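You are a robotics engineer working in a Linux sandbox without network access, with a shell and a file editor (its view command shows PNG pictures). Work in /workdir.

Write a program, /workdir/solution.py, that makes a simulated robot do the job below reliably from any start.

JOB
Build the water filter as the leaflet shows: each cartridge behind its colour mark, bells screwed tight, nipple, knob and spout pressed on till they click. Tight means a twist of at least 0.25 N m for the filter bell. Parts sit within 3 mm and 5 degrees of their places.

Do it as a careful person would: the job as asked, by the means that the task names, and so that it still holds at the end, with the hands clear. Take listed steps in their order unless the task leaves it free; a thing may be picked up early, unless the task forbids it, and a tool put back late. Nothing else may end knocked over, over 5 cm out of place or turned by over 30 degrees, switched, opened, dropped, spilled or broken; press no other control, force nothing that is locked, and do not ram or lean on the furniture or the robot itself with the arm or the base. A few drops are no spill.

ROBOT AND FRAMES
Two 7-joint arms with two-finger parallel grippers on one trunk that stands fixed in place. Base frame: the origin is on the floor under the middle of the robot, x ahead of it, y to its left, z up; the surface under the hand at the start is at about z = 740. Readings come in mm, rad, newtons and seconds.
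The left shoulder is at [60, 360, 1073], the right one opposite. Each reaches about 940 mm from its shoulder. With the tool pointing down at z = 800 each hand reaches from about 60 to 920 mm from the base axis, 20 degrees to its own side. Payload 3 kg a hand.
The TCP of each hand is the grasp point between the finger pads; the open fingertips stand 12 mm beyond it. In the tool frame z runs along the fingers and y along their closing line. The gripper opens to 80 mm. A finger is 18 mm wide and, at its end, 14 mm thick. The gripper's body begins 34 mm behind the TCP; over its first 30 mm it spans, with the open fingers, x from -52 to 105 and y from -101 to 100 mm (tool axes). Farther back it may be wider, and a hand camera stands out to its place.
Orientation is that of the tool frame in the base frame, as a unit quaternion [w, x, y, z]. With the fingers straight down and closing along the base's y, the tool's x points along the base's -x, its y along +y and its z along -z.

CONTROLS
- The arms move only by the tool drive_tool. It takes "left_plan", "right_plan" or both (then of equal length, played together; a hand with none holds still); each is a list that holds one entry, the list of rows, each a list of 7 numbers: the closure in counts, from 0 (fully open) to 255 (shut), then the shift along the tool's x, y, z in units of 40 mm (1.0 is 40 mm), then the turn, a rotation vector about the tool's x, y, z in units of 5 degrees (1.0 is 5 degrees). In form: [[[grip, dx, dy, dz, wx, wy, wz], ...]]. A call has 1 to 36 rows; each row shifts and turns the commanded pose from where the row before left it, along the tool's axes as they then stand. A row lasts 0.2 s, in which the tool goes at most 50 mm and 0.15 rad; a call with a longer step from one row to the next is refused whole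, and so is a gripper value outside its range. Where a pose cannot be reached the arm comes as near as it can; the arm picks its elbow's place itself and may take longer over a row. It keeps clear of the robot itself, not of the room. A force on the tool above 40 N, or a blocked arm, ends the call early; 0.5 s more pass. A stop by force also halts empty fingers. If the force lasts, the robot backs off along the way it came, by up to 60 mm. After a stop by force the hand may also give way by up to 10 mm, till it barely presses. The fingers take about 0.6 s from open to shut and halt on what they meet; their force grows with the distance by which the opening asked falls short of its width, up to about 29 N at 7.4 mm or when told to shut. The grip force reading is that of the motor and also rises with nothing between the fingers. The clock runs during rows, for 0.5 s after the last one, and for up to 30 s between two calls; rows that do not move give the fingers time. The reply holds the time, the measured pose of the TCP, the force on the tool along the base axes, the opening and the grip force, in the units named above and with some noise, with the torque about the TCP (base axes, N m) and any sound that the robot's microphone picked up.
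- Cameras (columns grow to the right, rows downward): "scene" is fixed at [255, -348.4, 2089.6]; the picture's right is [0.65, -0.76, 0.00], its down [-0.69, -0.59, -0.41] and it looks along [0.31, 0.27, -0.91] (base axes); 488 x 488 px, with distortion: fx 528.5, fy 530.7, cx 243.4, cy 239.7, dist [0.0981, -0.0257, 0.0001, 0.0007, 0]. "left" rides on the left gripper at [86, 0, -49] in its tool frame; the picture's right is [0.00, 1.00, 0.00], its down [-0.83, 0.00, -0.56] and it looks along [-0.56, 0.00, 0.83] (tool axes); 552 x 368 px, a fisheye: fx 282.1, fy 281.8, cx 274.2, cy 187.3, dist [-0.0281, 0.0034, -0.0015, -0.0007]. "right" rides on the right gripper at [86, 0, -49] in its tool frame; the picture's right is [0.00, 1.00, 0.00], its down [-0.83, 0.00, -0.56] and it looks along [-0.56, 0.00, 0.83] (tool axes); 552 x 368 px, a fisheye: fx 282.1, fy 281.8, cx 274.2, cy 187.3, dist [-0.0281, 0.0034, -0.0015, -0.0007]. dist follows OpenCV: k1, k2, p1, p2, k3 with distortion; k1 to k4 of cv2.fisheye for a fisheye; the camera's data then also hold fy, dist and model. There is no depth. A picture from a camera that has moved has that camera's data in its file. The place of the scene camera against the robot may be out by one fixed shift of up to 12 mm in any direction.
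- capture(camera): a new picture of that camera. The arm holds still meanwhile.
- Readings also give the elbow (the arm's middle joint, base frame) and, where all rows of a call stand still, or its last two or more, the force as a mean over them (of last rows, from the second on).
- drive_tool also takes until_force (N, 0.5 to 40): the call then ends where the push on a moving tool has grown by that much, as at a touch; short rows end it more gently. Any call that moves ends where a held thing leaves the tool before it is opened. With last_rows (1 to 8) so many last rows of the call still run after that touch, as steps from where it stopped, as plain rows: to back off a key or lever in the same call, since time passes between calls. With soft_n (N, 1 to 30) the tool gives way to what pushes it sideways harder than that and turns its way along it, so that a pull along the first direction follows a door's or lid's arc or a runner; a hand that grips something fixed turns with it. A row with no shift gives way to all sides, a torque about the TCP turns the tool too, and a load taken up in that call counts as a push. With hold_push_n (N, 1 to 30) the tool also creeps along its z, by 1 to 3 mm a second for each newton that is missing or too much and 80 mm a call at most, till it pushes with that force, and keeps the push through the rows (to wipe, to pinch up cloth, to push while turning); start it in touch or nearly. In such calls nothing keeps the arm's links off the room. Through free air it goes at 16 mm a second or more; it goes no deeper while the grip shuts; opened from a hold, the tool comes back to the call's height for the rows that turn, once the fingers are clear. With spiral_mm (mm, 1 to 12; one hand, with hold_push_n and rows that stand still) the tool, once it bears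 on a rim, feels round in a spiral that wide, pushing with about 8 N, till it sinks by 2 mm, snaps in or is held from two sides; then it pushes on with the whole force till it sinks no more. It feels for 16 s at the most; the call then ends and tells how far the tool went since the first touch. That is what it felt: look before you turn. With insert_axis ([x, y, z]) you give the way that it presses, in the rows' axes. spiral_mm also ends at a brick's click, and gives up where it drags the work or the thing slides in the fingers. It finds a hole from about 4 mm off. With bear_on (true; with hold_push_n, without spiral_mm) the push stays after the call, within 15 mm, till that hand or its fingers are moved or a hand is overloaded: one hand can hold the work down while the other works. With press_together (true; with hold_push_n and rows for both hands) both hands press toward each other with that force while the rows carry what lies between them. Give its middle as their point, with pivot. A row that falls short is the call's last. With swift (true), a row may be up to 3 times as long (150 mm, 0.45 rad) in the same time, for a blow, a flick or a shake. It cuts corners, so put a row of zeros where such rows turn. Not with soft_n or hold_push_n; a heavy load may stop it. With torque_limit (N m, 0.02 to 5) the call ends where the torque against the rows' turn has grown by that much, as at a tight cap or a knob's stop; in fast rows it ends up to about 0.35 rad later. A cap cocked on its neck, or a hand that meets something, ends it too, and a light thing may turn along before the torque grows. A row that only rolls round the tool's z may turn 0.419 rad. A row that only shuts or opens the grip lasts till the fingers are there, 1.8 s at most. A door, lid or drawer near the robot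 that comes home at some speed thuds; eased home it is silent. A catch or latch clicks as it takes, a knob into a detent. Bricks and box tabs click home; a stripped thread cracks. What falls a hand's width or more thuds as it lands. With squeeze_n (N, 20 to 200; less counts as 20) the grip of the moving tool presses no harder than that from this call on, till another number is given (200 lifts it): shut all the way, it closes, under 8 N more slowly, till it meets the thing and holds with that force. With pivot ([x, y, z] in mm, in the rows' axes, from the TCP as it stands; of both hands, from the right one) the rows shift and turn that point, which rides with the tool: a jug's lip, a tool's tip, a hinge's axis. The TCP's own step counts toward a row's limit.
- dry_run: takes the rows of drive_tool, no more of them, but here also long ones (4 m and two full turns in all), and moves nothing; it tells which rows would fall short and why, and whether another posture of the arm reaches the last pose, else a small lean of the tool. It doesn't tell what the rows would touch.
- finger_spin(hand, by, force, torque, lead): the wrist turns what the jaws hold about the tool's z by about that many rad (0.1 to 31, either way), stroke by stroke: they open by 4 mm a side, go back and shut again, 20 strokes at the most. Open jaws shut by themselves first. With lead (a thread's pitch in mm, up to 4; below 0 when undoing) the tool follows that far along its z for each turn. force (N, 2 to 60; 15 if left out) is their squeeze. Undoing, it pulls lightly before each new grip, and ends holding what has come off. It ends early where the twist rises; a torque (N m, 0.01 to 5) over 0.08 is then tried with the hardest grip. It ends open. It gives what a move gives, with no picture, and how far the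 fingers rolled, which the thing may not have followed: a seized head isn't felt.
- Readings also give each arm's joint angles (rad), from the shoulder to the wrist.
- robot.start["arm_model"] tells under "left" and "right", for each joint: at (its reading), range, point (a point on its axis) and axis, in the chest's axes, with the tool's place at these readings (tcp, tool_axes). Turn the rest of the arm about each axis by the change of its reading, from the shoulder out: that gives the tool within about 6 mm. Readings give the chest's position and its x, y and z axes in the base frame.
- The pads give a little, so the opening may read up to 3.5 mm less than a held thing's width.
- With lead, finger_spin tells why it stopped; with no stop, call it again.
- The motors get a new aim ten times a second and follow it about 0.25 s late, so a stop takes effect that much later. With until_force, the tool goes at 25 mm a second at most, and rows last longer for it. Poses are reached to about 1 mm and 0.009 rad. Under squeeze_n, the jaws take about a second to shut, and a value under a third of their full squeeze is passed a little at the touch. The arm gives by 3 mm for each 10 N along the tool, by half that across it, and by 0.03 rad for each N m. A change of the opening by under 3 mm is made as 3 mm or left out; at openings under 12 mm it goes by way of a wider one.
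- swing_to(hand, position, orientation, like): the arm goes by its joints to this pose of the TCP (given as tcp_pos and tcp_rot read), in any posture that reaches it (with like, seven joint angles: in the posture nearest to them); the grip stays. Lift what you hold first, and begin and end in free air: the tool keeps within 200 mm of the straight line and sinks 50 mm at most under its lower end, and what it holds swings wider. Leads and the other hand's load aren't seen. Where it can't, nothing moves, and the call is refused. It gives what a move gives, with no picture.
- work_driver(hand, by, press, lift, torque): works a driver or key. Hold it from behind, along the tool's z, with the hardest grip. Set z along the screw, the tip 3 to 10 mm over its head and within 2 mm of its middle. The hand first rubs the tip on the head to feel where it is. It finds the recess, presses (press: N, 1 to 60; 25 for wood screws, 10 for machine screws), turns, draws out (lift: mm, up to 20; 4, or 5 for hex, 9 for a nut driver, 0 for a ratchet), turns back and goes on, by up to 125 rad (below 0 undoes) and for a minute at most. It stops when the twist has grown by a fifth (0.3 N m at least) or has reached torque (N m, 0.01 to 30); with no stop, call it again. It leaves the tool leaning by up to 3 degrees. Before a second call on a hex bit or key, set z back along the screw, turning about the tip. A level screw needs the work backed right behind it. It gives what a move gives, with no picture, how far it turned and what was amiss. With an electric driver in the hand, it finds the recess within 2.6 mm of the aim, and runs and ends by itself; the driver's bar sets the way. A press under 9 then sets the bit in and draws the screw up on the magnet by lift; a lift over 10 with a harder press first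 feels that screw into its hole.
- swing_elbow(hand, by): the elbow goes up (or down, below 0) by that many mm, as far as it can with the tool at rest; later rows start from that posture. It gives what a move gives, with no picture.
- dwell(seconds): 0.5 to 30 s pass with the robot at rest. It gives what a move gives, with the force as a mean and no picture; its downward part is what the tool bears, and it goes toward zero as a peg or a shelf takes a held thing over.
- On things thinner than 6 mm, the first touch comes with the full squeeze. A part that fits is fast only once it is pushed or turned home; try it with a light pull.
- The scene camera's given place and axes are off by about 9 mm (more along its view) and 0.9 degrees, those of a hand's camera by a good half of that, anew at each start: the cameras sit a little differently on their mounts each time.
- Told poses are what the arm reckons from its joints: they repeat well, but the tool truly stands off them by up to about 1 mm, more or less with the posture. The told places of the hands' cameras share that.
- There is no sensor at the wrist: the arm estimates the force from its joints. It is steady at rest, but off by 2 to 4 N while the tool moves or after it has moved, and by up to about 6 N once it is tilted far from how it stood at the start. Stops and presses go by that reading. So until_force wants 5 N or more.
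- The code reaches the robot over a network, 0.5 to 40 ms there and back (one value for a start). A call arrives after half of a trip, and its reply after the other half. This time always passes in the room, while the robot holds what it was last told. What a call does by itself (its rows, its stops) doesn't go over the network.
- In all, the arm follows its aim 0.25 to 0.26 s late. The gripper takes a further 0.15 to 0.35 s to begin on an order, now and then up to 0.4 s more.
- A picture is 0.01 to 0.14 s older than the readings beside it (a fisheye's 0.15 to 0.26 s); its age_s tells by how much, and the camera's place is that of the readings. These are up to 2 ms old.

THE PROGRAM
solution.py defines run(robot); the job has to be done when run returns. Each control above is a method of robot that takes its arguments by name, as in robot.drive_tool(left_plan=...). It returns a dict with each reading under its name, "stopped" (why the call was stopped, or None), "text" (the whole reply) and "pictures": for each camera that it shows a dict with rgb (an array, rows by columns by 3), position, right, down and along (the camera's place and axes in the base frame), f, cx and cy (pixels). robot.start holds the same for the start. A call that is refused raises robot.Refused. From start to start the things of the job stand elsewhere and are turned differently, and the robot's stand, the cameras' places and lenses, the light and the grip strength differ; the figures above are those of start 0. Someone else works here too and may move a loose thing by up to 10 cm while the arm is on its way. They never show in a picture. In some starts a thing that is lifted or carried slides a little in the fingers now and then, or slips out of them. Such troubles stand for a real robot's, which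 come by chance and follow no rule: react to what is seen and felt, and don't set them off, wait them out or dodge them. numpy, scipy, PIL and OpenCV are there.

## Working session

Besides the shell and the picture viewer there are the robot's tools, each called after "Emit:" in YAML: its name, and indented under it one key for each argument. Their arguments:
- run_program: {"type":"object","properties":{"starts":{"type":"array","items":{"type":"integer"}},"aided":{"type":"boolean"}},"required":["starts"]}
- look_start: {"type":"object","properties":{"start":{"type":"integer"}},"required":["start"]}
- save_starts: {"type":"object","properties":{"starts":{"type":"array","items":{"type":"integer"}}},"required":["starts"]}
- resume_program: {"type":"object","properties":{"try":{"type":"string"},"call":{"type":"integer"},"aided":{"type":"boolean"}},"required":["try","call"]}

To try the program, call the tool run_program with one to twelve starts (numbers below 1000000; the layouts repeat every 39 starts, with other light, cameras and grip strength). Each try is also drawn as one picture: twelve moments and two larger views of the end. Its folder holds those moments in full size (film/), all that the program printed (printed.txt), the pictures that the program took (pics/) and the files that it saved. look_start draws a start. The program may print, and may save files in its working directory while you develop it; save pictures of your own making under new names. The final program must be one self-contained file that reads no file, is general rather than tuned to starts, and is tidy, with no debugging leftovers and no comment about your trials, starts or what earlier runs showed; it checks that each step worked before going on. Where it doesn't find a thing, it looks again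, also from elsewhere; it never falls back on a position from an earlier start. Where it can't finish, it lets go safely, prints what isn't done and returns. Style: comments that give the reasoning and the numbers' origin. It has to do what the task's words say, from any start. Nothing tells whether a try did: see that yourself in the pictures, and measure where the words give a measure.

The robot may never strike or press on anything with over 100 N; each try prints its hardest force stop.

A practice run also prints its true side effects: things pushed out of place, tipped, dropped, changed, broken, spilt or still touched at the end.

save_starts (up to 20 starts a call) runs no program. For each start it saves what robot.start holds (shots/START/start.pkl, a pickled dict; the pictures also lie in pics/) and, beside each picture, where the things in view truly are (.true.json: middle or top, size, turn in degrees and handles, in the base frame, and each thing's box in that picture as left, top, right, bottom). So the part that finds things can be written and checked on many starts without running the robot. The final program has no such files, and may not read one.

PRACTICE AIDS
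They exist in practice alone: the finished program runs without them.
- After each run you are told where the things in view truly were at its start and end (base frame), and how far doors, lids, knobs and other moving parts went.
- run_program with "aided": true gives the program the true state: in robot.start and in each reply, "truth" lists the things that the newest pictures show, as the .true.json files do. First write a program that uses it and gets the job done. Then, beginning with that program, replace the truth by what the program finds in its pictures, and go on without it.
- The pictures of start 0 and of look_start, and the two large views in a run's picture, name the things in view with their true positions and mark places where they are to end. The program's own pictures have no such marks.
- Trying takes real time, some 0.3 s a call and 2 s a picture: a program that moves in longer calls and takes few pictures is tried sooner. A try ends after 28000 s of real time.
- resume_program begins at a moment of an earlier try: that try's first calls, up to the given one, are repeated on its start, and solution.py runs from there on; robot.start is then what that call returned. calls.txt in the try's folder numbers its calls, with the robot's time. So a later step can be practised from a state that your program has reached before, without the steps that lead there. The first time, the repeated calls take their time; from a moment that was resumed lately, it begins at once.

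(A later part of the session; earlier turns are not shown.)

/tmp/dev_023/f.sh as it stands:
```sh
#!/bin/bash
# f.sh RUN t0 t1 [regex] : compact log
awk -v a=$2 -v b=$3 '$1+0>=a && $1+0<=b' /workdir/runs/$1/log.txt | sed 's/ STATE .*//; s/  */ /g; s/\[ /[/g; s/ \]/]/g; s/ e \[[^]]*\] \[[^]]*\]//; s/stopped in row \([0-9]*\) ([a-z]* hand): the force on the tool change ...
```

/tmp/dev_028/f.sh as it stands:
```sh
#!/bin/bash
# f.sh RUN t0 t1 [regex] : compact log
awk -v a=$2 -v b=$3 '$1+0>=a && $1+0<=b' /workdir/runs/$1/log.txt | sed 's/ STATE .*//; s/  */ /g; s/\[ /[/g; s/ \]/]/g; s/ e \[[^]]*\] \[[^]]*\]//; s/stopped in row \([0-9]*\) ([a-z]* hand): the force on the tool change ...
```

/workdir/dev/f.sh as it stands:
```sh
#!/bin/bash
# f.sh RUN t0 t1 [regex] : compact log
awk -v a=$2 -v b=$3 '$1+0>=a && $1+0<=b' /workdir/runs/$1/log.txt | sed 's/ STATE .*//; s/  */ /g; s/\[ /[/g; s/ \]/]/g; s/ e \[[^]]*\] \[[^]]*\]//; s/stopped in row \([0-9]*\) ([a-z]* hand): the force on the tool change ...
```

Emit:
run_program:
  starts: [1053,1054,1055,1056,1057,1058,1059,1060,1061,1062,1063,1064]
  aided: true

```text
start 1053: the program ran to its end; ended at 824 s after 385 calls; force stops 0; side effects: none; picture: runs/034_start1053/film.png
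truly, at the start (base frame, mm): filter base middle [667.0, -27.0, 769.0], turned -89.0 degrees; seal ring middle [598.0, 386.0, 754.0], turned -96.0 degrees; sediment cartridge middle [776.0, 279.0, 792.0], turned -96.0 degrees; seal ring middle [589.0, 299.0, 754.0], turned -96.0 degrees; carbon cartridge middle [766.0, 192.0, 792.0], turned -96.0 degrees; seal ring middle [579.0, 211.0, 754.0], turned -96.0 degrees; ceramic cartridge middle [785.0, 367.0, 792.0], turned -96.0 degrees; filter bell middle [750.0, -240.0, 804.0], turned -88.0 degrees; filter bell middle [754.0, -328.0, 804.0], turned -88.0 degrees; filter bell middle [757.0, -416.0, 804.0], turned -88.0 degrees; hose nipple middle [679.0, 219.0, 770.0], turned -96.0 degrees; swan spout middle [601.0, -386.0, 817.0], turned 2.0 degrees; tap knob middle [576.0, -265.0, 755.0], turned -88.0 degrees; aluminium tray middle [686.0, 289.0, 749.0], turned -96.0 degrees; baking tray middle [669.0, -332.0, 749.0], turned -88.0 degrees
truly, at the end (base frame, mm): filter base middle [667.0, -25.0, 769.0], turned -91.0 degrees; seal ring middle [689.0, -111.0, 776.0], turned -124.0 degrees; sediment cartridge middle [692.0, 60.0, 822.0], turned -117.0 degrees; seal ring middle [691.0, 61.0, 776.0], turned -129.0 degrees; carbon cartridge middle [691.0, -25.0, 822.0], turned -96.0 degrees; seal ring middle [690.0, -25.0, 776.0], turned -124.0 degrees; ceramic cartridge middle [690.0, -111.0, 822.0], turned -154.0 degrees; filter bell middle [691.0, 61.0, 838.0], turned -94.0 degrees; filter bell middle [690.0, -111.0, 838.0], turned -68.0 degrees; filter bell middle [691.0, -25.0, 838.0], turned -36.0 degrees; hose nipple middle [625.0, 87.0, 800.0], turned -109.0 degrees; swan spout middle [593.0, -136.0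, 848.0], turned -91.0 degrees; tap knob middle [623.0, -68.0, 791.0], turned -75.0 degrees; baking tray middle [669.0, -332.0, 749.0], turned -88.0 degrees; aluminium tray middle [686.0, 289.0, 749.0], turned -96.0 degrees
159 seal ring 2: the ring does not lie flat round the neck
581 setting on bell 3: the right hand was stopped in row 7 (right hand): the held thing left the tool; the command
820 The filter is built.
end 824 s, 385 calls

start 1054: the program ran to its end; ended at 746 s after 345 calls; force stops 0; side effects: none; picture: runs/034_start1054/film.png
truly, at the start (base frame, mm): filter base middle [648.0, -26.0, 769.0], turned -96.0 degrees; seal ring middle [593.0, 399.0, 754.0], turned -98.0 degrees; sediment cartridge middle [767.0, 286.0, 792.0], turned -98.0 degrees; seal ring middle [581.0, 312.0, 754.0], turned -98.0 degrees; carbon cartridge middle [755.0, 199.0, 792.0], turned -98.0 degrees; seal ring middle [569.0, 224.0, 754.0], turned -98.0 degrees; ceramic cartridge middle [779.0, 373.0, 792.0], turned -98.0 degrees; filter bell middle [771.0, -263.0, 804.0], turned -95.0 degrees; filter bell middle [763.0, -351.0, 804.0], turned -95.0 degrees; filter bell middle [756.0, -439.0, 804.0], turned -95.0 degrees; hose nipple middle [668.0, 229.0, 770.0], turned -98.0 degrees; swan spout middle [604.0, -389.0, 817.0], turned -5.0 degrees; tap knob middle [595.0, -266.0, 755.0], turned -95.0 degrees; baking tray middle [678.0, -344.0, 749.0], turned -95.0 degrees; aluminium tray middle [678.0, 298.0, 749.0], turned -98.0 degrees; filter leaflet middle [958.0, -26.0, 873.0], turned -90.0 degrees
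truly, at the end (base frame, mm): filter base middle [650.0, -26.0, 769.0], turned -96.0 degrees; seal ring middle [665.0, -113.0, 776.0], turned -131.0 degrees; sediment cartridge middle [682.0, 57.0, 822.0], turned -123.0 degrees; seal ring middle [673.0, -28.0, 776.0], turned -138.0 degrees; carbon cartridge middle [673.0, -29.0, 822.0], turned -98.0 degrees; seal ring middle [683.0, 57.0, 776.0], turned -121.0 degrees; ceramic cartridge middle [664.0, -114.0, 822.0], turned -152.0 degrees; filter bell middle [665.0, -114.0, 838.0], turned -92.0 degrees; filter bell middle [682.0, 57.0, 838.0], turned -93.0 degrees; filter bell middle [673.0, -29.0, 838.0], turned -71.0 degrees; hose nipple middle [618.0, 90.0, 800.0], turned -112.0 degrees; swan spout middle [566.0, -130.0, 848.0], turned -96.0 degrees; tap knob middle [602.0, -64.0, 791.0], turned -86.0 degrees; baking tray middle [678.0, -344.0, 749.0], turned -95.0 degrees; aluminium tray middle [678.0, 299.0, 749.0], turned -98.0 degrees
743 The filter is built.
end 746 s, 345 calls

start 1055: the program ran to its end; ended at 797 s after 354 calls; force stops 0; side effects: none; picture: runs/034_start1055/film.png
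truly, at the start (base frame, mm): filter base middle [671.0, 21.0, 769.0], turned -89.0 degrees; seal ring middle [607.0, 451.0, 754.0], turned -100.0 degrees; sediment cartridge middle [777.0, 333.0, 792.0], turned -100.0 degrees; seal ring middle [592.0, 364.0, 754.0], turned -100.0 degrees; carbon cartridge middle [762.0, 246.0, 792.0], turned -100.0 degrees; seal ring middle [577.0, 277.0, 754.0], turned -100.0 degrees; ceramic cartridge middle [792.0, 419.0, 792.0], turned -100.0 degrees; filter bell middle [752.0, -200.0, 804.0], turned -92.0 degrees; filter bell middle [748.0, -288.0, 804.0], turned -92.0 degrees; filter bell middle [745.0, -375.0, 804.0], turned -92.0 degrees; hose nipple middle [677.0, 279.0, 770.0], turned -100.0 degrees; swan spout middle [591.0, -333.0, 817.0], turned -2.0 degrees; tap knob middle [576.0, -211.0, 755.0], turned -92.0 degrees; aluminium tray middle [688.0, 348.0, 749.0], turned -100.0 degrees; baking tray middle [663.0, -284.0, 749.0], turned -92.0 degrees
truly, at the end (base frame, mm): filter base middle [671.0, 21.0, 769.0], turned -92.0 degrees; seal ring middle [692.0, -65.0, 776.0], turned -126.0 degrees; sediment cartridge middle [697.0, 106.0, 822.0], turned -128.0 degrees; seal ring middle [694.0, 20.0, 776.0], turned -122.0 degrees; carbon cartridge middle [694.0, 20.0, 822.0], turned -96.0 degrees; seal ring middle [697.0, 106.0, 776.0], turned -101.0 degrees; ceramic cartridge middle [692.0, -66.0, 822.0], turned -151.0 degrees; filter bell middle [698.0, 106.0, 838.0], turned -92.0 degrees; filter bell middle [692.0, -66.0, 838.0], turned -80.0 degrees; filter bell middle [695.0, 20.0, 838.0], turned -92.0 degrees; hose nipple middle [632.0, 134.0, 800.0], turned -114.0 degrees; swan spout middle [595.0, -88.0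, 848.0], turned -93.0 degrees; tap knob middle [626.0, -21.0, 791.0], turned -77.0 degrees; aluminium tray middle [688.0, 348.0, 749.0], turned -100.0 degrees; baking tray middle [663.0, -284.0, 749.0], turned -92.0 degrees
272 cartridge 1: the fingers missed the white cartridge
794 The filter is built.
end 797 s, 354 calls

start 1056: the program ran to its end; ended at 766 s after 348 calls; force stops 0; side effects: none; picture: runs/034_start1056/film.png
truly, at the start (base frame, mm): filter base middle [660.0, -20.0, 769.0], turned -90.0 degrees; seal ring middle [612.0, 390.0, 754.0], turned -102.0 degrees; sediment cartridge middle [778.0, 265.0, 792.0], turned -102.0 degrees; seal ring middle [594.0, 304.0, 754.0], turned -102.0 degrees; carbon cartridge middle [760.0, 179.0, 792.0], turned -102.0 degrees; seal ring middle [576.0, 218.0, 754.0], turned -102.0 degrees; ceramic cartridge middle [796.0, 351.0, 792.0], turned -102.0 degrees; filter bell middle [762.0, -267.0, 804.0], turned -93.0 degrees; filter bell middle [758.0, -355.0, 804.0], turned -93.0 degrees; filter bell middle [753.0, -443.0, 804.0], turned -93.0 degrees; hose nipple middle [675.0, 216.0, 770.0], turned -102.0 degrees; swan spout middle [600.0, -399.0, 817.0], turned -3.0 degrees; tap knob middle [586.0, -276.0, 755.0], turned -93.0 degrees; baking tray middle [673.0, -351.0, 749.0], turned -93.0 degrees; aluminium tray middle [690.0, 284.0, 749.0], turned -102.0 degrees
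truly, at the end (base frame, mm): filter base middle [662.0, -20.0, 769.0], turned -92.0 degrees; seal ring middle [686.0, -20.0, 776.0], turned -131.0 degrees; sediment cartridge middle [689.0, 65.0, 822.0], turned -126.0 degrees; seal ring middle [689.0, 65.0, 776.0], turned -126.0 degrees; carbon cartridge middle [686.0, -21.0, 822.0], turned -95.0 degrees; seal ring middle [682.0, -106.0, 776.0], turned -134.0 degrees; ceramic cartridge middle [683.0, -107.0, 822.0], turned -155.0 degrees; filter bell middle [683.0, -107.0, 838.0], turned -83.0 degrees; filter bell middle [689.0, 65.0, 838.0], turned -91.0 degrees; filter bell middle [686.0, -21.0, 838.0], turned -66.0 degrees; hose nipple middle [623.0, 93.0, 800.0], turned -108.0 degrees; swan spout middle [586.0, -129.0, 848.0], turned -93.0 degrees; tap knob middle [617.0, -62.0, 791.0], turned -84.0 degrees; baking tray middle [673.0, -351.0, 749.0], turned -93.0 degrees; aluminium tray middle [690.0, 284.0, 749.0], turned -102.0 degrees
763 The filter is built.
end 766 s, 348 calls

start 1057: the program ran to its end; ended at 757 s after 347 calls; force stops 0; side effects: none; picture: runs/034_start1057/film.png
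truly, at the start (base frame, mm): filter base middle [726.0, -24.0, 769.0], turned -92.0 degrees; seal ring middle [662.0, 391.0, 754.0], turned -102.0 degrees; sediment cartridge middle [828.0, 265.0, 792.0], turned -102.0 degrees; seal ring middle [644.0, 304.0, 754.0], turned -102.0 degrees; carbon cartridge middle [810.0, 179.0, 792.0], turned -102.0 degrees; seal ring middle [626.0, 218.0, 754.0], turned -102.0 degrees; ceramic cartridge middle [846.0, 351.0, 792.0], turned -102.0 degrees; filter bell middle [819.0, -260.0, 804.0], turned -91.0 degrees; filter bell middle [816.0, -348.0, 804.0], turned -91.0 degrees; filter bell middle [814.0, -436.0, 804.0], turned -91.0 degrees; hose nipple middle [725.0, 216.0, 770.0], turned -102.0 degrees; swan spout middle [660.0, -396.0, 817.0], turned -1.0 degrees; tap knob middle [643.0, -273.0, 755.0], turned -91.0 degrees; aluminium tray middle [740.0, 284.0, 749.0], turned -102.0 degrees; baking tray middle [731.0, -346.0, 749.0], turned -91.0 degrees
truly, at the end (base frame, mm): filter base middle [728.0, -23.0, 769.0], turned -92.0 degrees; seal ring middle [750.0, -110.0, 776.0], turned -124.0 degrees; sediment cartridge middle [754.0, 62.0, 822.0], turned -123.0 degrees; seal ring middle [751.0, -23.0, 776.0], turned -121.0 degrees; carbon cartridge middle [751.0, -24.0, 822.0], turned -93.0 degrees; seal ring middle [753.0, 62.0, 776.0], turned -90.0 degrees; ceramic cartridge middle [749.0, -110.0, 822.0], turned -156.0 degrees; filter bell middle [754.0, 62.0, 838.0], turned -94.0 degrees; filter bell middle [752.0, -24.0, 838.0], turned -102.0 degrees; filter bell middle [750.0, -110.0, 838.0], turned -65.0 degrees; hose nipple middle [688.0, 90.0, 800.0], turned -113.0 degrees; swan spout middle [653.0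, -133.0, 848.0], turned -91.0 degrees; tap knob middle [684.0, -65.0, 791.0], turned -80.0 degrees; baking tray middle [731.0, -346.0, 749.0], turned -91.0 degrees; aluminium tray middle [740.0, 284.0, 749.0], turned -102.0 degrees
754 The filter is built.
end 757 s, 347 calls

start 1058: the program ran to its end; ended at 784 s after 349 calls; force stops 0; side effects: none; picture: runs/034_start1058/film.png
truly, at the start (base frame, mm): filter base middle [709.0, 25.0, 769.0], turned -91.0 degrees; seal ring middle [662.0, 441.0, 754.0], turned -102.0 degrees; sediment cartridge middle [828.0, 315.0, 792.0], turned -102.0 degrees; seal ring middle [644.0, 354.0, 754.0], turned -102.0 degrees; carbon cartridge middle [810.0, 229.0, 792.0], turned -102.0 degrees; seal ring middle [626.0, 268.0, 754.0], turned -102.0 degrees; ceramic cartridge middle [846.0, 401.0, 792.0], turned -102.0 degrees; filter bell middle [825.0, -187.0, 804.0], turned -90.0 degrees; filter bell middle [825.0, -275.0, 804.0], turned -90.0 degrees; filter bell middle [825.0, -363.0, 804.0], turned -90.0 degrees; hose nipple middle [725.0, 266.0, 770.0], turned -102.0 degrees; swan spout middle [670.0, -327.0, 817.0], turned 0.0 degrees; tap knob middle [650.0, -205.0, 755.0], turned -90.0 degrees; baking tray middle [740.0, -275.0, 749.0], turned -90.0 degrees; aluminium tray middle [740.0, 334.0, 749.0], turned -102.0 degrees
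truly, at the end (base frame, mm): filter base middle [709.0, 25.0, 769.0], turned -93.0 degrees; seal ring middle [728.0, -62.0, 776.0], turned -120.0 degrees; sediment cartridge middle [738.0, 109.0, 822.0], turned -131.0 degrees; seal ring middle [738.0, 109.0, 776.0], turned -131.0 degrees; carbon cartridge middle [733.0, 23.0, 822.0], turned -145.0 degrees; seal ring middle [733.0, 23.0, 776.0], turned -109.0 degrees; ceramic cartridge middle [728.0, -62.0, 822.0], turned -149.0 degrees; filter bell middle [728.0, -63.0, 838.0], turned -90.0 degrees; filter bell middle [738.0, 109.0, 838.0], turned -96.0 degrees; filter bell middle [733.0, 23.0, 838.0], turned -72.0 degrees; hose nipple middle [673.0, 139.0, 800.0], turned -114.0 degrees; swan spout middle [630.0, -83.0, 848.0], turned -93.0 degrees; tap knob middle [664.0, -16.0, 791.0], turned -155.0 degrees; aluminium tray middle [740.0, 334.0, 749.0], turned -102.0 degrees; baking tray middle [740.0, -275.0, 749.0], turned -90.0 degrees
780 The filter is built.
end 784 s, 349 calls

start 1059: the program ran to its end; ended at 780 s after 355 calls; force stops 0; side effects: none; picture: runs/034_start1059/film.png
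truly, at the start (base frame, mm): filter base middle [652.0, -25.0, 769.0], turned -93.0 degrees; seal ring middle [577.0, 401.0, 754.0], turned -93.0 degrees; sediment cartridge middle [760.0, 304.0, 792.0], turned -93.0 degrees; seal ring middle [573.0, 314.0, 754.0], turned -93.0 degrees; carbon cartridge middle [756.0, 216.0, 792.0], turned -93.0 degrees; seal ring middle [568.0, 226.0, 754.0], turned -93.0 degrees; ceramic cartridge middle [765.0, 392.0, 792.0], turned -93.0 degrees; filter bell middle [770.0, -262.0, 804.0], turned -94.0 degrees; filter bell middle [764.0, -350.0, 804.0], turned -94.0 degrees; filter bell middle [759.0, -438.0, 804.0], turned -94.0 degrees; hose nipple middle [667.0, 239.0, 770.0], turned -93.0 degrees; swan spout middle [606.0, -392.0, 817.0], turned -4.0 degrees; tap knob middle [594.0, -269.0, 755.0], turned -94.0 degrees; baking tray middle [680.0, -345.0, 749.0], turned -94.0 degrees; filter leaflet middle [956.0, -34.0, 873.0], turned -90.0 degrees
truly, at the end (base frame, mm): filter base middle [653.0, -24.0, 769.0], turned -94.0 degrees; seal ring middle [671.0, -110.0, 776.0], turned -124.0 degrees; sediment cartridge middle [682.0, 61.0, 822.0], turned -120.0 degrees; seal ring middle [682.0, 60.0, 776.0], turned -126.0 degrees; carbon cartridge middle [676.0, -25.0, 822.0], turned -99.0 degrees; seal ring middle [676.0, -26.0, 776.0], turned -121.0 degrees; ceramic cartridge middle [671.0, -111.0, 822.0], turned -154.0 degrees; filter bell middle [671.0, -111.0, 838.0], turned -81.0 degrees; filter bell middle [677.0, -25.0, 838.0], turned -100.0 degrees; filter bell middle [683.0, 60.0, 838.0], turned -34.0 degrees; hose nipple middle [618.0, 91.0, 800.0], turned -108.0 degrees; swan spout middle [573.0, -130.0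, 848.0], turned -95.0 degrees; tap knob middle [607.0, -64.0, 791.0], turned -81.0 degrees; aluminium tray middle [671.0, 308.0, 749.0], turned -93.0 degrees; baking tray middle [680.0, -345.0, 749.0], turned -94.0 degrees
776 The filter is built.
end 780 s, 355 calls

start 1060: the program ran to its end; ended at 770 s after 353 calls; force stops 0; side effects: none; picture: runs/034_start1060/film.png
truly, at the start (base frame, mm): filter base middle [710.0, 30.0, 769.0], turned -90.0 degrees; seal ring middle [662.0, 440.0, 754.0], turned -102.0 degrees; sediment cartridge middle [828.0, 315.0, 792.0], turned -102.0 degrees; seal ring middle [644.0, 354.0, 754.0], turned -102.0 degrees; carbon cartridge middle [810.0, 229.0, 792.0], turned -102.0 degrees; seal ring middle [626.0, 268.0, 754.0], turned -102.0 degrees; ceramic cartridge middle [846.0, 401.0, 792.0], turned -102.0 degrees; filter bell middle [795.0, -186.0, 804.0], turned -87.0 degrees; filter bell middle [799.0, -274.0, 804.0], turned -87.0 degrees; filter bell middle [804.0, -362.0, 804.0], turned -87.0 degrees; hose nipple middle [725.0, 265.0, 770.0], turned -102.0 degrees; swan spout middle [647.0, -333.0, 817.0], turned 3.0 degrees; tap knob middle [621.0, -213.0, 755.0], turned -87.0 degrees; baking tray middle [714.0, -278.0, 749.0], turned -87.0 degrees
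truly, at the end (base frame, mm): filter base middle [711.0, 30.0, 769.0], turned -92.0 degrees; seal ring middle [732.0, -57.0, 776.0], turned -127.0 degrees; sediment cartridge middle [737.0, 115.0, 822.0], turned -136.0 degrees; seal ring middle [734.0, 29.0, 776.0], turned -124.0 degrees; carbon cartridge middle [734.0, 29.0, 822.0], turned -144.0 degrees; seal ring middle [739.0, 115.0, 776.0], turned -100.0 degrees; ceramic cartridge middle [732.0, -57.0, 822.0], turned -148.0 degrees; filter bell middle [738.0, 115.0, 838.0], turned -93.0 degrees; filter bell middle [735.0, 29.0, 838.0], turned -95.0 degrees; filter bell middle [732.0, -57.0, 838.0], turned -69.0 degrees; hose nipple middle [672.0, 143.0, 800.0], turned -113.0 degrees; swan spout middle [635.0, -79.0, 848.0], turned -93.0 degrees; tap knob middle [666.0, -12.0, 791.0], turned -82.0 degrees; baking tray middle [714.0, -278.0, 749.0], turned -87.0 degrees; aluminium tray middle [740.0, 334.0, 749.0], turned -102.0 degrees
767 The filter is built.
end 770 s, 353 calls

start 1061: the program ran to its end; ended at 786 s after 366 calls; force stops 0; side effects: none; picture: runs/034_start1061/film.png
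truly, at the start (base frame, mm): filter base middle [682.0, 72.0, 769.0], turned -86.0 degrees; seal ring middle [662.0, 491.0, 754.0], turned -102.0 degrees; sediment cartridge middle [828.0, 365.0, 792.0], turned -102.0 degrees; seal ring middle [644.0, 404.0, 754.0], turned -102.0 degrees; carbon cartridge middle [810.0, 279.0, 792.0], turned -102.0 degrees; seal ring middle [626.0, 318.0, 754.0], turned -102.0 degrees; ceramic cartridge middle [846.0, 451.0, 792.0], turned -102.0 degrees; filter bell middle [810.0, -139.0, 804.0], turned -89.0 degrees; filter bell middle [811.0, -227.0, 804.0], turned -89.0 degrees; filter bell middle [813.0, -315.0, 804.0], turned -89.0 degrees; hose nipple middle [725.0, 316.0, 770.0], turned -102.0 degrees; swan spout middle [657.0, -281.0, 817.0], turned 1.0 degrees; tap knob middle [635.0, -160.0, 755.0], turned -89.0 degrees; aluminium tray middle [740.0, 384.0, 749.0], turned -102.0 degrees; baking tray middle [726.0, -228.0, 749.0], turned -89.0 degrees
truly, at the end (base frame, mm): filter base middle [682.0, 73.0, 769.0], turned -89.0 degrees; seal ring middle [706.0, 74.0, 776.0], turned -124.0 degrees; sediment cartridge middle [704.0, 159.0, 822.0], turned -129.0 degrees; seal ring middle [708.0, -12.0, 776.0], turned -125.0 degrees; carbon cartridge middle [706.0, 74.0, 822.0], turned -142.0 degrees; seal ring middle [704.0, 160.0, 776.0], turned -102.0 degrees; ceramic cartridge middle [709.0, -12.0, 822.0], turned -150.0 degrees; filter bell middle [708.0, -12.0, 838.0], turned -81.0 degrees; filter bell middle [704.0, 160.0, 838.0], turned -86.0 degrees; filter bell middle [706.0, 74.0, 838.0], turned -66.0 degrees; hose nipple middle [637.0, 184.0, 800.0], turned -115.0 degrees; swan spout middle [613.0, -40.0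, 848.0], turned -89.0 degrees; tap knob middle [640.0, 29.0, 791.0], turned -23.0 degrees; aluminium tray middle [740.0, 384.0, 749.0], turned -102.0 degrees; baking tray middle [726.0, -228.0, 749.0], turned -89.0 degrees
680 knob: the fingers missed the knob
686 knob: there is no room for the hand at the knob
692 knob: there is no room for the hand at the knob
783 The filter is built.
end 786 s, 366 calls

start 1062: the program ran to its end; ended at 779 s after 351 calls; force stops 0; side effects: none; picture: runs/034_start1062/film.png
truly, at the start (base frame, mm): filter base middle [710.0, -70.0, 769.0], turned -90.0 degrees; seal ring middle [662.0, 340.0, 754.0], turned -102.0 degrees; sediment cartridge middle [828.0, 215.0, 792.0], turned -102.0 degrees; seal ring middle [644.0, 254.0, 754.0], turned -102.0 degrees; carbon cartridge middle [810.0, 129.0, 792.0], turned -102.0 degrees; seal ring middle [626.0, 168.0, 754.0], turned -102.0 degrees; ceramic cartridge middle [846.0, 301.0, 792.0], turned -102.0 degrees; filter bell middle [821.0, -284.0, 804.0], turned -92.0 degrees; filter bell middle [817.0, -372.0, 804.0], turned -92.0 degrees; filter bell middle [814.0, -460.0, 804.0], turned -92.0 degrees; hose nipple middle [725.0, 165.0, 770.0], turned -102.0 degrees; swan spout middle [660.0, -417.0, 817.0], turned -3.0 degrees; tap knob middle [646.0, -295.0, 755.0], turned -92.0 degrees; aluminium tray middle [740.0, 234.0, 749.0], turned -102.0 degrees; baking tray middle [732.0, -369.0, 749.0], turned -92.0 degrees
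truly, at the end (base frame, mm): filter base middle [711.0, -69.0, 769.0], turned -92.0 degrees; seal ring middle [739.0, 16.0, 776.0], turned -130.0 degrees; sediment cartridge middle [738.0, 15.0, 822.0], turned -120.0 degrees; seal ring middle [735.0, -70.0, 776.0], turned -133.0 degrees; carbon cartridge middle [735.0, -70.0, 822.0], turned -94.0 degrees; seal ring middle [732.0, -156.0, 776.0], turned -125.0 degrees; ceramic cartridge middle [732.0, -156.0, 822.0], turned -113.0 degrees; filter bell middle [732.0, -156.0, 838.0], turned -81.0 degrees; filter bell middle [738.0, 16.0, 838.0], turned -94.0 degrees; filter bell middle [735.0, -70.0, 838.0], turned -62.0 degrees; hose nipple middle [672.0, 44.0, 800.0], turned -113.0 degrees; swan spout middle [635.0, -179.0, 848.0], turned -91.0 degrees; tap knob middle [667.0, -111.0, 791.0], turned -47.0 degrees; baking tray middle [733.0, -369.0, 749.0], turned -92.0 degrees; aluminium tray middle [740.0, 234.0, 749.0], turned -102.0 degrees
776 The filter is built.
end 779 s, 351 calls

start 1063: the program ran to its end; ended at 767 s after 346 calls; force stops 0; side effects: none; picture: runs/034_start1063/film.png
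truly, at the start (base frame, mm): filter base middle [660.0, -128.0, 769.0], turned -91.0 degrees; seal ring middle [585.0, 294.0, 754.0], turned -99.0 degrees; sediment cartridge middle [758.0, 178.0, 792.0], turned -99.0 degrees; seal ring middle [572.0, 207.0, 754.0], turned -99.0 degrees; carbon cartridge middle [744.0, 91.0, 792.0], turned -99.0 degrees; seal ring middle [558.0, 120.0, 754.0], turned -99.0 degrees; ceramic cartridge middle [771.0, 265.0, 792.0], turned -99.0 degrees; filter bell middle [757.0, -340.0, 804.0], turned -90.0 degrees; filter bell middle [757.0, -428.0, 804.0], turned -90.0 degrees; filter bell middle [757.0, -516.0, 804.0], turned -90.0 degrees; hose nipple middle [658.0, 123.0, 770.0], turned -99.0 degrees; swan spout middle [601.0, -480.0, 817.0], turned 0.0 degrees; tap knob middle [582.0, -358.0, 755.0], turned -90.0 degrees; aluminium tray middle [669.0, 192.0, 749.0], turned -99.0 degrees; baking tray middle [672.0, -428.0, 749.0], turned -90.0 degrees
truly, at the end (base frame, mm): filter base middle [662.0, -128.0, 769.0], turned -92.0 degrees; seal ring middle [683.0, -214.0, 776.0], turned -136.0 degrees; sediment cartridge middle [688.0, -43.0, 822.0], turned -117.0 degrees; seal ring middle [688.0, -43.0, 776.0], turned -128.0 degrees; carbon cartridge middle [685.0, -128.0, 822.0], turned -101.0 degrees; seal ring middle [686.0, -128.0, 776.0], turned -130.0 degrees; ceramic cartridge middle [683.0, -214.0, 822.0], turned -115.0 degrees; filter bell middle [686.0, -129.0, 838.0], turned -101.0 degrees; filter bell middle [683.0, -215.0, 838.0], turned -66.0 degrees; filter bell middle [688.0, -43.0, 838.0], turned -46.0 degrees; hose nipple middle [622.0, -15.0, 800.0], turned -110.0 degrees; swan spout middle [587.0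, -238.0, 848.0], turned -92.0 degrees; tap knob middle [617.0, -170.0, 791.0], turned -82.0 degrees; baking tray middle [672.0, -428.0, 749.0], turned -90.0 degrees; aluminium tray middle [669.0, 192.0, 749.0], turned -99.0 degrees
765 The filter is built.
end 767 s, 346 calls

start 1064: the program ran to its end; ended at 746 s after 345 calls; force stops 0; side effects: none; picture: runs/034_start1064/film.png
truly, at the start (base frame, mm): filter base middle [645.0, -26.0, 769.0], turned -89.0 degrees; seal ring middle [612.0, 390.0, 754.0], turned -102.0 degrees; sediment cartridge middle [778.0, 265.0, 792.0], turned -102.0 degrees; seal ring middle [594.0, 304.0, 754.0], turned -102.0 degrees; carbon cartridge middle [760.0, 179.0, 792.0], turned -102.0 degrees; seal ring middle [576.0, 218.0, 754.0], turned -102.0 degrees; ceramic cartridge middle [796.0, 351.0, 792.0], turned -102.0 degrees; filter bell middle [753.0, -259.0, 804.0], turned -93.0 degrees; filter bell middle [748.0, -347.0, 804.0], turned -93.0 degrees; filter bell middle [744.0, -435.0, 804.0], turned -93.0 degrees; hose nipple middle [675.0, 216.0, 770.0], turned -102.0 degrees; swan spout middle [591.0, -391.0, 817.0], turned -3.0 degrees; tap knob middle [577.0, -269.0, 755.0], turned -93.0 degrees; aluminium tray middle [690.0, 284.0, 749.0], turned -102.0 degrees; baking tray middle [664.0, -343.0, 749.0], turned -93.0 degrees
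truly, at the end (base frame, mm): filter base middle [645.0, -26.0, 769.0], turned -91.0 degrees; seal ring middle [667.0, -112.0, 776.0], turned -133.0 degrees; sediment cartridge middle [670.0, 60.0, 822.0], turned -122.0 degrees; seal ring middle [670.0, 60.0, 776.0], turned -132.0 degrees; carbon cartridge middle [669.0, -26.0, 822.0], turned -97.0 degrees; seal ring middle [669.0, -26.0, 776.0], turned -125.0 degrees; ceramic cartridge middle [668.0, -112.0, 822.0], turned -155.0 degrees; filter bell middle [669.0, -26.0, 838.0], turned -78.0 degrees; filter bell middle [671.0, 60.0, 838.0], turned -96.0 degrees; filter bell middle [668.0, -112.0, 838.0], turned -71.0 degrees; hose nipple middle [604.0, 87.0, 800.0], turned -115.0 degrees; swan spout middle [571.0, -136.0, 848.0], turned -92.0 degrees; tap knob middle [602.0, -68.0, 791.0], turned -80.0 degrees; baking tray middle [664.0, -343.0, 749.0], turned -93.0 degrees; aluminium tray middle [690.0, 284.0, 749.0], turned -102.0 degrees
743 The filter is built.
end 746 s, 345 calls
```

```bash
cd /workdir && W=220 dev/f.sh 034_start1061 655 735; echo; W=220 dev/f.sh 034_start1055 255 290
```

```text
 655.5 #294 l [636.4 184.2 820.4] hd-17 tl25 F [0.6, 0.6, -0.9] o 10.0 g 40.2 
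 656.6 #295 l [635.8 184.7 821.1] hd-17 tl25 F [-0.54, -0.42, -0.82] o 36.3 g 0.1 
 658.0 #296 l [635.8 185. 845.9] hd-17 tl25 F [-0.19, 0.15, -0.78] o 36.3 g 0.0 
 660.5 #297 l [635.6 183.7 940.4] hd-17 tl0 F [-0.58, -0.26, -0.94] o 36.3 g 0.0 
 660.5 fit base v298 sc 0.76 [682.9 72.97 739.8] lean [0. -0.] yaw -88.5 vs exp [0.16 0.71 -0.2] [0. -0. 0.02] | err [0.9 -0.03 -0.2] tilt 0 yaw -89.0
 660.5 fit nipple v298 sc 0.62 [636.95 184.01 776.] lean [-0.04 -0.27] yaw -178.5 vs exp [0.04 0.06 0.] [-0.26 0.05 -0.] | err [-0.07 -0.1 0.] tilt 0 yaw -115.0
 660.5 STEP knob call 298
 663.1 #299 l [479.8 379.6 1059.7] hd0 tl0 F [0.39, 0.48, -1.46] o 36.3 g 0.0 
 665.1 #300 r [603.8 -245.8 1059.2] hd0 tl0 F [0.23, 1.11, 0.13] o 72.5 g 0.1 
 669.6 #302 r [603.7 -245.9 1059.3] hd0 tl0 F [-0.74, 0.91, 0.19] o 39.6 g 0.2 
 673.1 #303 r [634.9 -159.9 842.7] hd64 tl15 F [0.24, 0.66, 0.25] o 39.6 g 0.0 
 673.1 fit knob v304 sc 0.88 [635.38 -160.13 743.93] lean [-0. -0.] yaw 64.2 vs exp [0.22 -0.02 -0.07] [-0. -0. -0.] | err [0.38 -0.13 -0.07] tilt 0 yaw -89.0
 674.3 #305 r [635.4 -160.8 826.1] hd64 tl15 F [-1.14, 0.87, 0.07] o 39.6 g 0.1 
 677.8 #306 r [634.5 -160.5 761.4] hd64 tl15 F [-0.93, 0.67, 0.75] o 39.6 g 0.0 
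 677.8 fit knob v307 sc 0.36 [633.76 -158.75 743.95] lean [-0. -0.] yaw 64.2 vs exp [-0.19 -0.01 0.02] [0. -0. 0.] | err [-47.24 52.25 -0.05] tilt 0 yaw -94.0
 679.0 #308 r [634.6 -160.5 761.4] hd64 tl15 F [-0.95, 0.64, 0.7] o 0.0 g 27.6 
 680.3 #309 r [634.5 -160.5 761.4] hd64 tl15 F [-0.95, 0.63, 0.7] o 40.0 g 0.0 
 680.3 PRINT knob: the fingers missed the knob
 681.8 #310 r [634.3 -160.6 791.7] hd64 tl15 F [-0.87, 1.16, 0.26] o 40.0 g 0.1 
 685.5 #311 r [534. -166.6 1060.3] hd0 tl0 F [0.03, 1.34, 0.32] o 40.0 g 0.1 
 685.5 PRINT knob: there is no room for the hand at the knob
 691.5 #313 r [564.3 -326.9 1059.9] hd-0 tl0 F [-0.05, 0.41, 0.65] o 40.0 g 0.1 
 691.5 PRINT knob: there is no room for the hand at the knob
 696.9 #315 r [672.9 -246.1 1059.7] hd-0 tl0 F [0.17, 1.54, 1.06] o 40.0 g 0.1 
 701.9 #317 r [672.8 -246.2 1059.5] hd-0 tl0 F [-0.48, 1.52, 1.33] o 40.0 g 0.0 
 705.4 #318 r [680.4 -210.8 841.3] hd-66 tl15 F [0.35, 0.64, 0.12] o 40.0 g 0.0 
 705.4 fit knob v319 sc 0.92 [680.78 -211.85 743.93] lean [-0. 0.] yaw -66.5 vs exp [-0.03 0.24 -0.07] [0. -0. -0.] | err [-0.22 -0.85 -0.07] tilt 0 yaw -94.0
 706.6 #320 r [680.5 -210.8 826.8] hd-66 tl15 F [0.33, 1.31, 0.67] o 40.0 g 0.1 
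 710.3 #321 r [680.6 -211.3 761.2] hd-67 tl15 F [0.09, 0.83, -0.28] o 40.0 g 0.0 
 710.3 fit knob v322 sc 0.81 [681.03 -213.27 743.92] lean [0. -0.] yaw -66.5 vs exp [0.46 0.07 -0.01] [0. 0. -0.] | err [0.03 -2.27 -0.08] tilt 0 yaw -94.0
 711.4 #323 r [680.6 -211.3 761.3] hd-67 tl15 F [0.12, 0.79, -0.24] o 25.5 g 40.1 
 713.3 #324 r [680.8 -211.4 785.8] hd-67 tl15 F [-0.17, 1.28, 0.01] o 25.5 g 40.3 
 717.1 #325 r [601.6 26.5 942.] hd4 tl15 F [-0.09, 1.37, 0.02] o 25.5 g 39.8 
 717.1 fit knob v326 sc 0.90 [602.12 26.3 925.11] lean [0.01 0.03] yaw 3.7 vs exp [-0.05 -0.22 0.48] [-0.01 -0.05 0.] | err [1.12 0.31 0.11] tilt 0 yaw -23.0
 717.1 fit knob v326 sc 0.85 [602.11 26.32 925.35] lean [-1.62 0.06] yaw 3.7 vs exp [-0.06 -0.21 0.72] [-0.14 -1.67 -0.] | err [0.8 0.33 0.34] tilt 0 yaw -23.0
 717.1 fit base v326 sc 0.78 [680.35 73.52 739.39] lean [0. -0.] yaw -87.9 vs exp [-0.55 0.23 -0.61] [0. 0. -0.49] | err [-1.65 0.52 -0.61] tilt 0 yaw -89.0
 719.7 #327 r [639.8 28.5 822.] hd4 tl15 F [-0.31, 1.3, -0.19] o 25.5 g 39.7 
 719.7 fit knob v328 sc 0.82 [640.29 28.35 805.4] lean [-0.15 -0.03] yaw 4.2 vs exp [-0.06 0.03 0.28] [0. -0.04 -0.] | err [0.27 -0.66 0.4] tilt 0 yaw -23.0
 719.7 fit knob v328 sc 0.83 [639.89 28.29 804.93] lean [2.75 0.2] yaw 4.2 vs exp [-0.46 0. -0.18] [-0.02 2.87 -0.] | err [0.42 -0.67 -0.08] tilt 0 yaw -23.0
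 719.7 fit base v328 sc 0.71 [681.23 73.18 739.72] lean [0. -0.] yaw -88.5 vs exp [-0.52 0.03 -0.28] [0. -0. 0.44] | err [-0.77 0.18 -0.28] tilt 0 yaw -89.0
 721.8 #329 r [638.3 29.3 816.1] hd4 tl15 F [-1.01, 1.79, -0.16] o 25.5 g 39.9 
 726.0 #330 r [639.8 29.1 798.6] hd4 tl15 F [4.0, 2.1, 2.2] o 25.5 g 39.9 ["TOUCH row 18
 727.3 #331 r [639.8 29.1 798.5] hd4 tl15 F [3.97, 0.45, 5.07] o 25.5 g 40.5 
 728.6 #332 r [639.8 29.3 798.4] hd4 tl15 F [2.84, -0.27, 8.43] o 25.5 g 39.8 
 729.9 #333 r [639.9 29.4 798.2] hd4 tl15 F [1.5, -1.61, 12.05] o 25.5 g 40.6 
 731.2 #334 r [639.9 29.2 797.2] hd4 tl15 F [0.49, -2.46, 13.92] o 25.5 g 39.8 ['heard: snap']
 732.3 #335 r [640. 29.2 797.2] hd4 tl15 F [8.1, 3.6, -0.2] o 25.5 g 40.1 
 734.3 #336 r [640. 29.1 797.1] hd4 tl15 F [0.52, 1.57, 0.25] o 39.6 g 0.1 

 255.0 #148 l [696.2 21.3 880.2] hd-28 tl0 F [1.61, -0.4, -1.52] o 55.5 g 0.1 
 256.7 #149 l [695.7 21.7 939.7] hd-28 tl0 F [1.75, 1.23, -1.18] o 55.5 g 0.0 
 256.7 fit base v150 sc 0.89 [671.06 21.09 740.21] lean [0. -0.] yaw -88.5 vs exp [-0.04 -0.46 0.21] [0. 0. 0.06] | err [0.06 0.09 0.21] tilt 0 yaw -89.0
 256.7 fit cartridge v150 sc 0.77 [695.21 21.93 774.2] lean [0.07 0.11] yaw -178.5 vs exp [-0.17 -0.21 0.2] [0.11 -0.07 0.] | err [0.27 0.02 0.2] tilt 0 yaw -93.0
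 256.7 STEP cartridge 1 call 150
 260.1 #151 l [565.3 342.2 1059.] hd-0 tl0 F [0.96, 0.14, -0.55] o 55.5 g 0.1 
 261.5 #153 l [565.5 341.9 1058.9] hd-0 tl0 F [1.72, -0.78, 0.18] o 55.5 g 0.0 
 264.4 #154 l [875.8 212.3 905.8] hd-10 tl12 F [2.22, 0.12, -2.63] o 55.5 g 0.0 
 264.4 fit cartridge v155 sc 0.26 [874.2 208.9 743.99] lean [-0. 0.] yaw -10.2 vs exp [0.04 -0.41 -0.01] [-0. -0. 0.] | err [97.2 -124.1 -0.01] tilt 0 yaw -100.0
 265.6 #156 l [873.2 209.7 891.8] hd-10 tl12 F [1.86, 0.58, -2.22] o 55.5 g 0.1 
 269.4 #157 l [873.7 209.2 825.8] hd-10 tl12 F [1.18, -1.42, -0.05] o 55.5 g 0.0 
 269.4 fit cartridge v158 sc 0.28 [876.09 208.57 744.] lean [-0. 0.] yaw -10.2 vs exp [0.5 -0.25 0.01] [-0. -0. -0.] | err [99.09 -124.43 -0.] tilt 0 yaw -100.0
 271.0 #159 l [873.7 209.2 825.8] hd-10 tl12 F [2.05, -0.19, -0.4] o 0.0 g 30.7 
 272.3 #160 l [873.7 209.3 825.8] hd-10 tl12 F [2.23, 0.07, -0.57] o 55.8 g 0.0 
 272.3 PRINT cartridge 1: the fingers missed the white cartridge
 273.8 #161 l [874.1 209.3 856.3] hd-10 tl12 F [2.22, -0.54, -2.83] o 55.8 g 0.1 
 277.6 #162 l [493.4 421.1 1060.] hd-0 tl0 F [1.1, 0.41, -0.81] o 55.8 g 0.1 
 278.8 #164 l [493.5 421. 1060.] hd-0 tl0 F [2.27, -0.86, -1.26] o 55.8 g 0.0 
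 281.7 #165 l [773.1 335.8 904.2] hd-2 tl0 F [2.45, -0.52, -1.22] o 55.8 g 0.1 
 281.7 fit cartridge v166 sc 0.81 [778.11 332.11 744.05] lean [0. 0.] yaw -2.0 vs exp [0.79 -0.28 0.05] [-0. 0. 0.] | err [1.11 -0.89 0.05] tilt 0 yaw -100.0
 282.9 #167 l [778.4 332.2 890.] hd-2 tl0 F [1.58, -0.28, -0.8] o 55.8 g 0.0 
 286.5 #168 l [778.6 332.3 825.5] hd-2 tl0 F [1.28, 1.46, -0.14] o 55.8 g 0.1 
 286.5 fit cartridge v169 sc 0.77 [777.87 332.57 744.3] lean [0. 0.] yaw -2.0 vs exp [-0.23 -0.31 0.25] [-0. -0. 0.] | err [0.87 -0.43 0.3] tilt 0 yaw -100.0
 288.2 #170 l [778.6 332.3 825.3] hd-2 tl0 F [1.17, 1.58, -0.15] o 35.0 g 42.9 
```

View /workdir/runs/034_start1061/film.png

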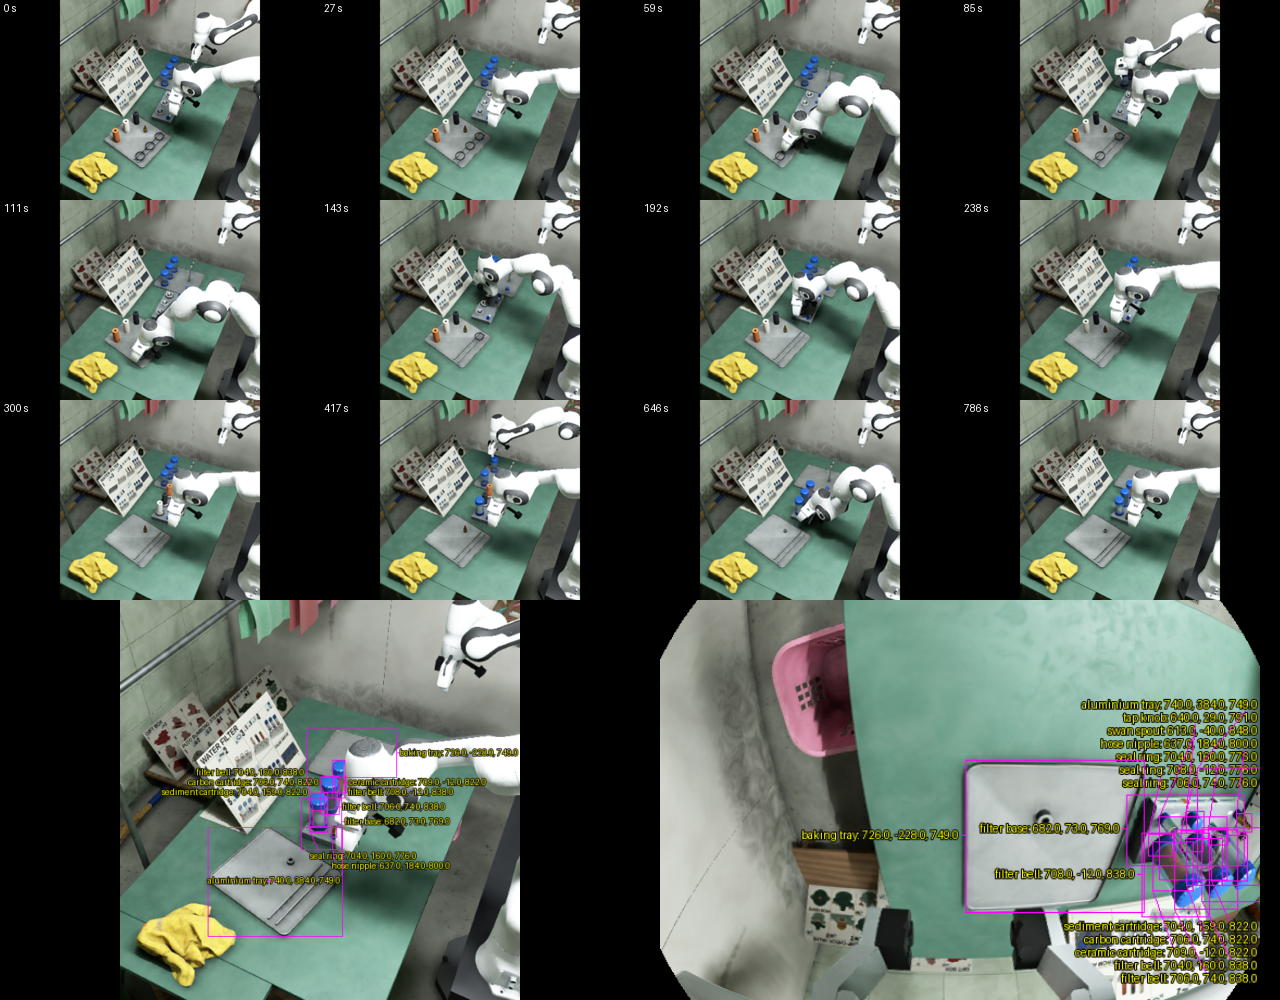

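```bash
cd /workdir && cat dev/show.py && python3 dev/show.py 034_start1055 152 155 158 163 sc=1 cols=2
```

```text
"""show.py RUN [n ...|a-b] : overlays of the fits in these views"""
import sys; sys.path.insert(0,'/workdir/dev')
from tools import *
import glob
def dbg(run): return pickle.load(open(glob.glob(f'/workdir/runs/{run}/debug.pkl')[0],'rb'))
def mk(s): return Shape([Drum(*d) for d in s[0]],[],s[1],s[2])
def view(D,n,mount=None):
    d=D['views'][n]; pic=dict(d['pic']); pic['rgb']=cv2.imdecode(pic['rgb'],1); v=View(pic,d['tool'],d['opening'],d['mount'] if mount is None else mount); v.raw=pic['rgb']; v.truth=d['truth']; v.n=n; return v
def overlay(D,n,sc,box=None,only=None):
    v=view(D,n); im=(255*(v.raw[:,:,::-1]/255.)**.7).astype(np.uint8); im=cv2.resize(im,None,fx=sc,fy=sc,interpolation=cv2.INTER_CUBIC); c=None
    for f in D['fits']:
        if f['n']!=n: continue
        v.in_front=[(mk(s),p) for s,p in f['front']]; P=v.outline(mk(f['shape']),f['pose'])[0]; W=apply(f['pose'],P); W=W[v.usable[v.pixels(W)]>0]; uv=(v.project(W)+.5)*sc-.5
        if f['name']!='base' and len(uv): c=(uv.min(0)+uv.max(0))/2
        for u,w in uv: cv2.circle(im,(int(round(u*8)),int(round(w*8))),5,(0,255,0) if f['name']=='base' else (0,0,255),-1,cv2.LINE_AA,3)
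    if box: im=cv2.getRectSubPix(im,box,tuple(float(int(x)) for x in (c if c is not None else np.array(im.shape[1::-1])/2)))
    im=np.ascontiguousarray(im[::-1,::-1]); cv2.putText(im,str(n),(5,20),0,.7,(255,0,255),2); return im
if __name__=='__main__':
    o=dict(a.split('=') for a in sys.argv[1:] if '=' in a); ims=[]
    for a in sys.argv[1:]:
        if '=' in a: continue
        if 'start' in a: D=dbg(a); continue
        lo,hi=(map(int,a.split('-')) if '-' in a else (int(a),int(a)))
        ims+=[overlay(D,n,float(o.get('sc',.9)),eval(o['box']) if 'box' in o else None) for n in D['views'] if lo<=n<=hi]
    grid(ims,int(o.get('cols',3)))
```

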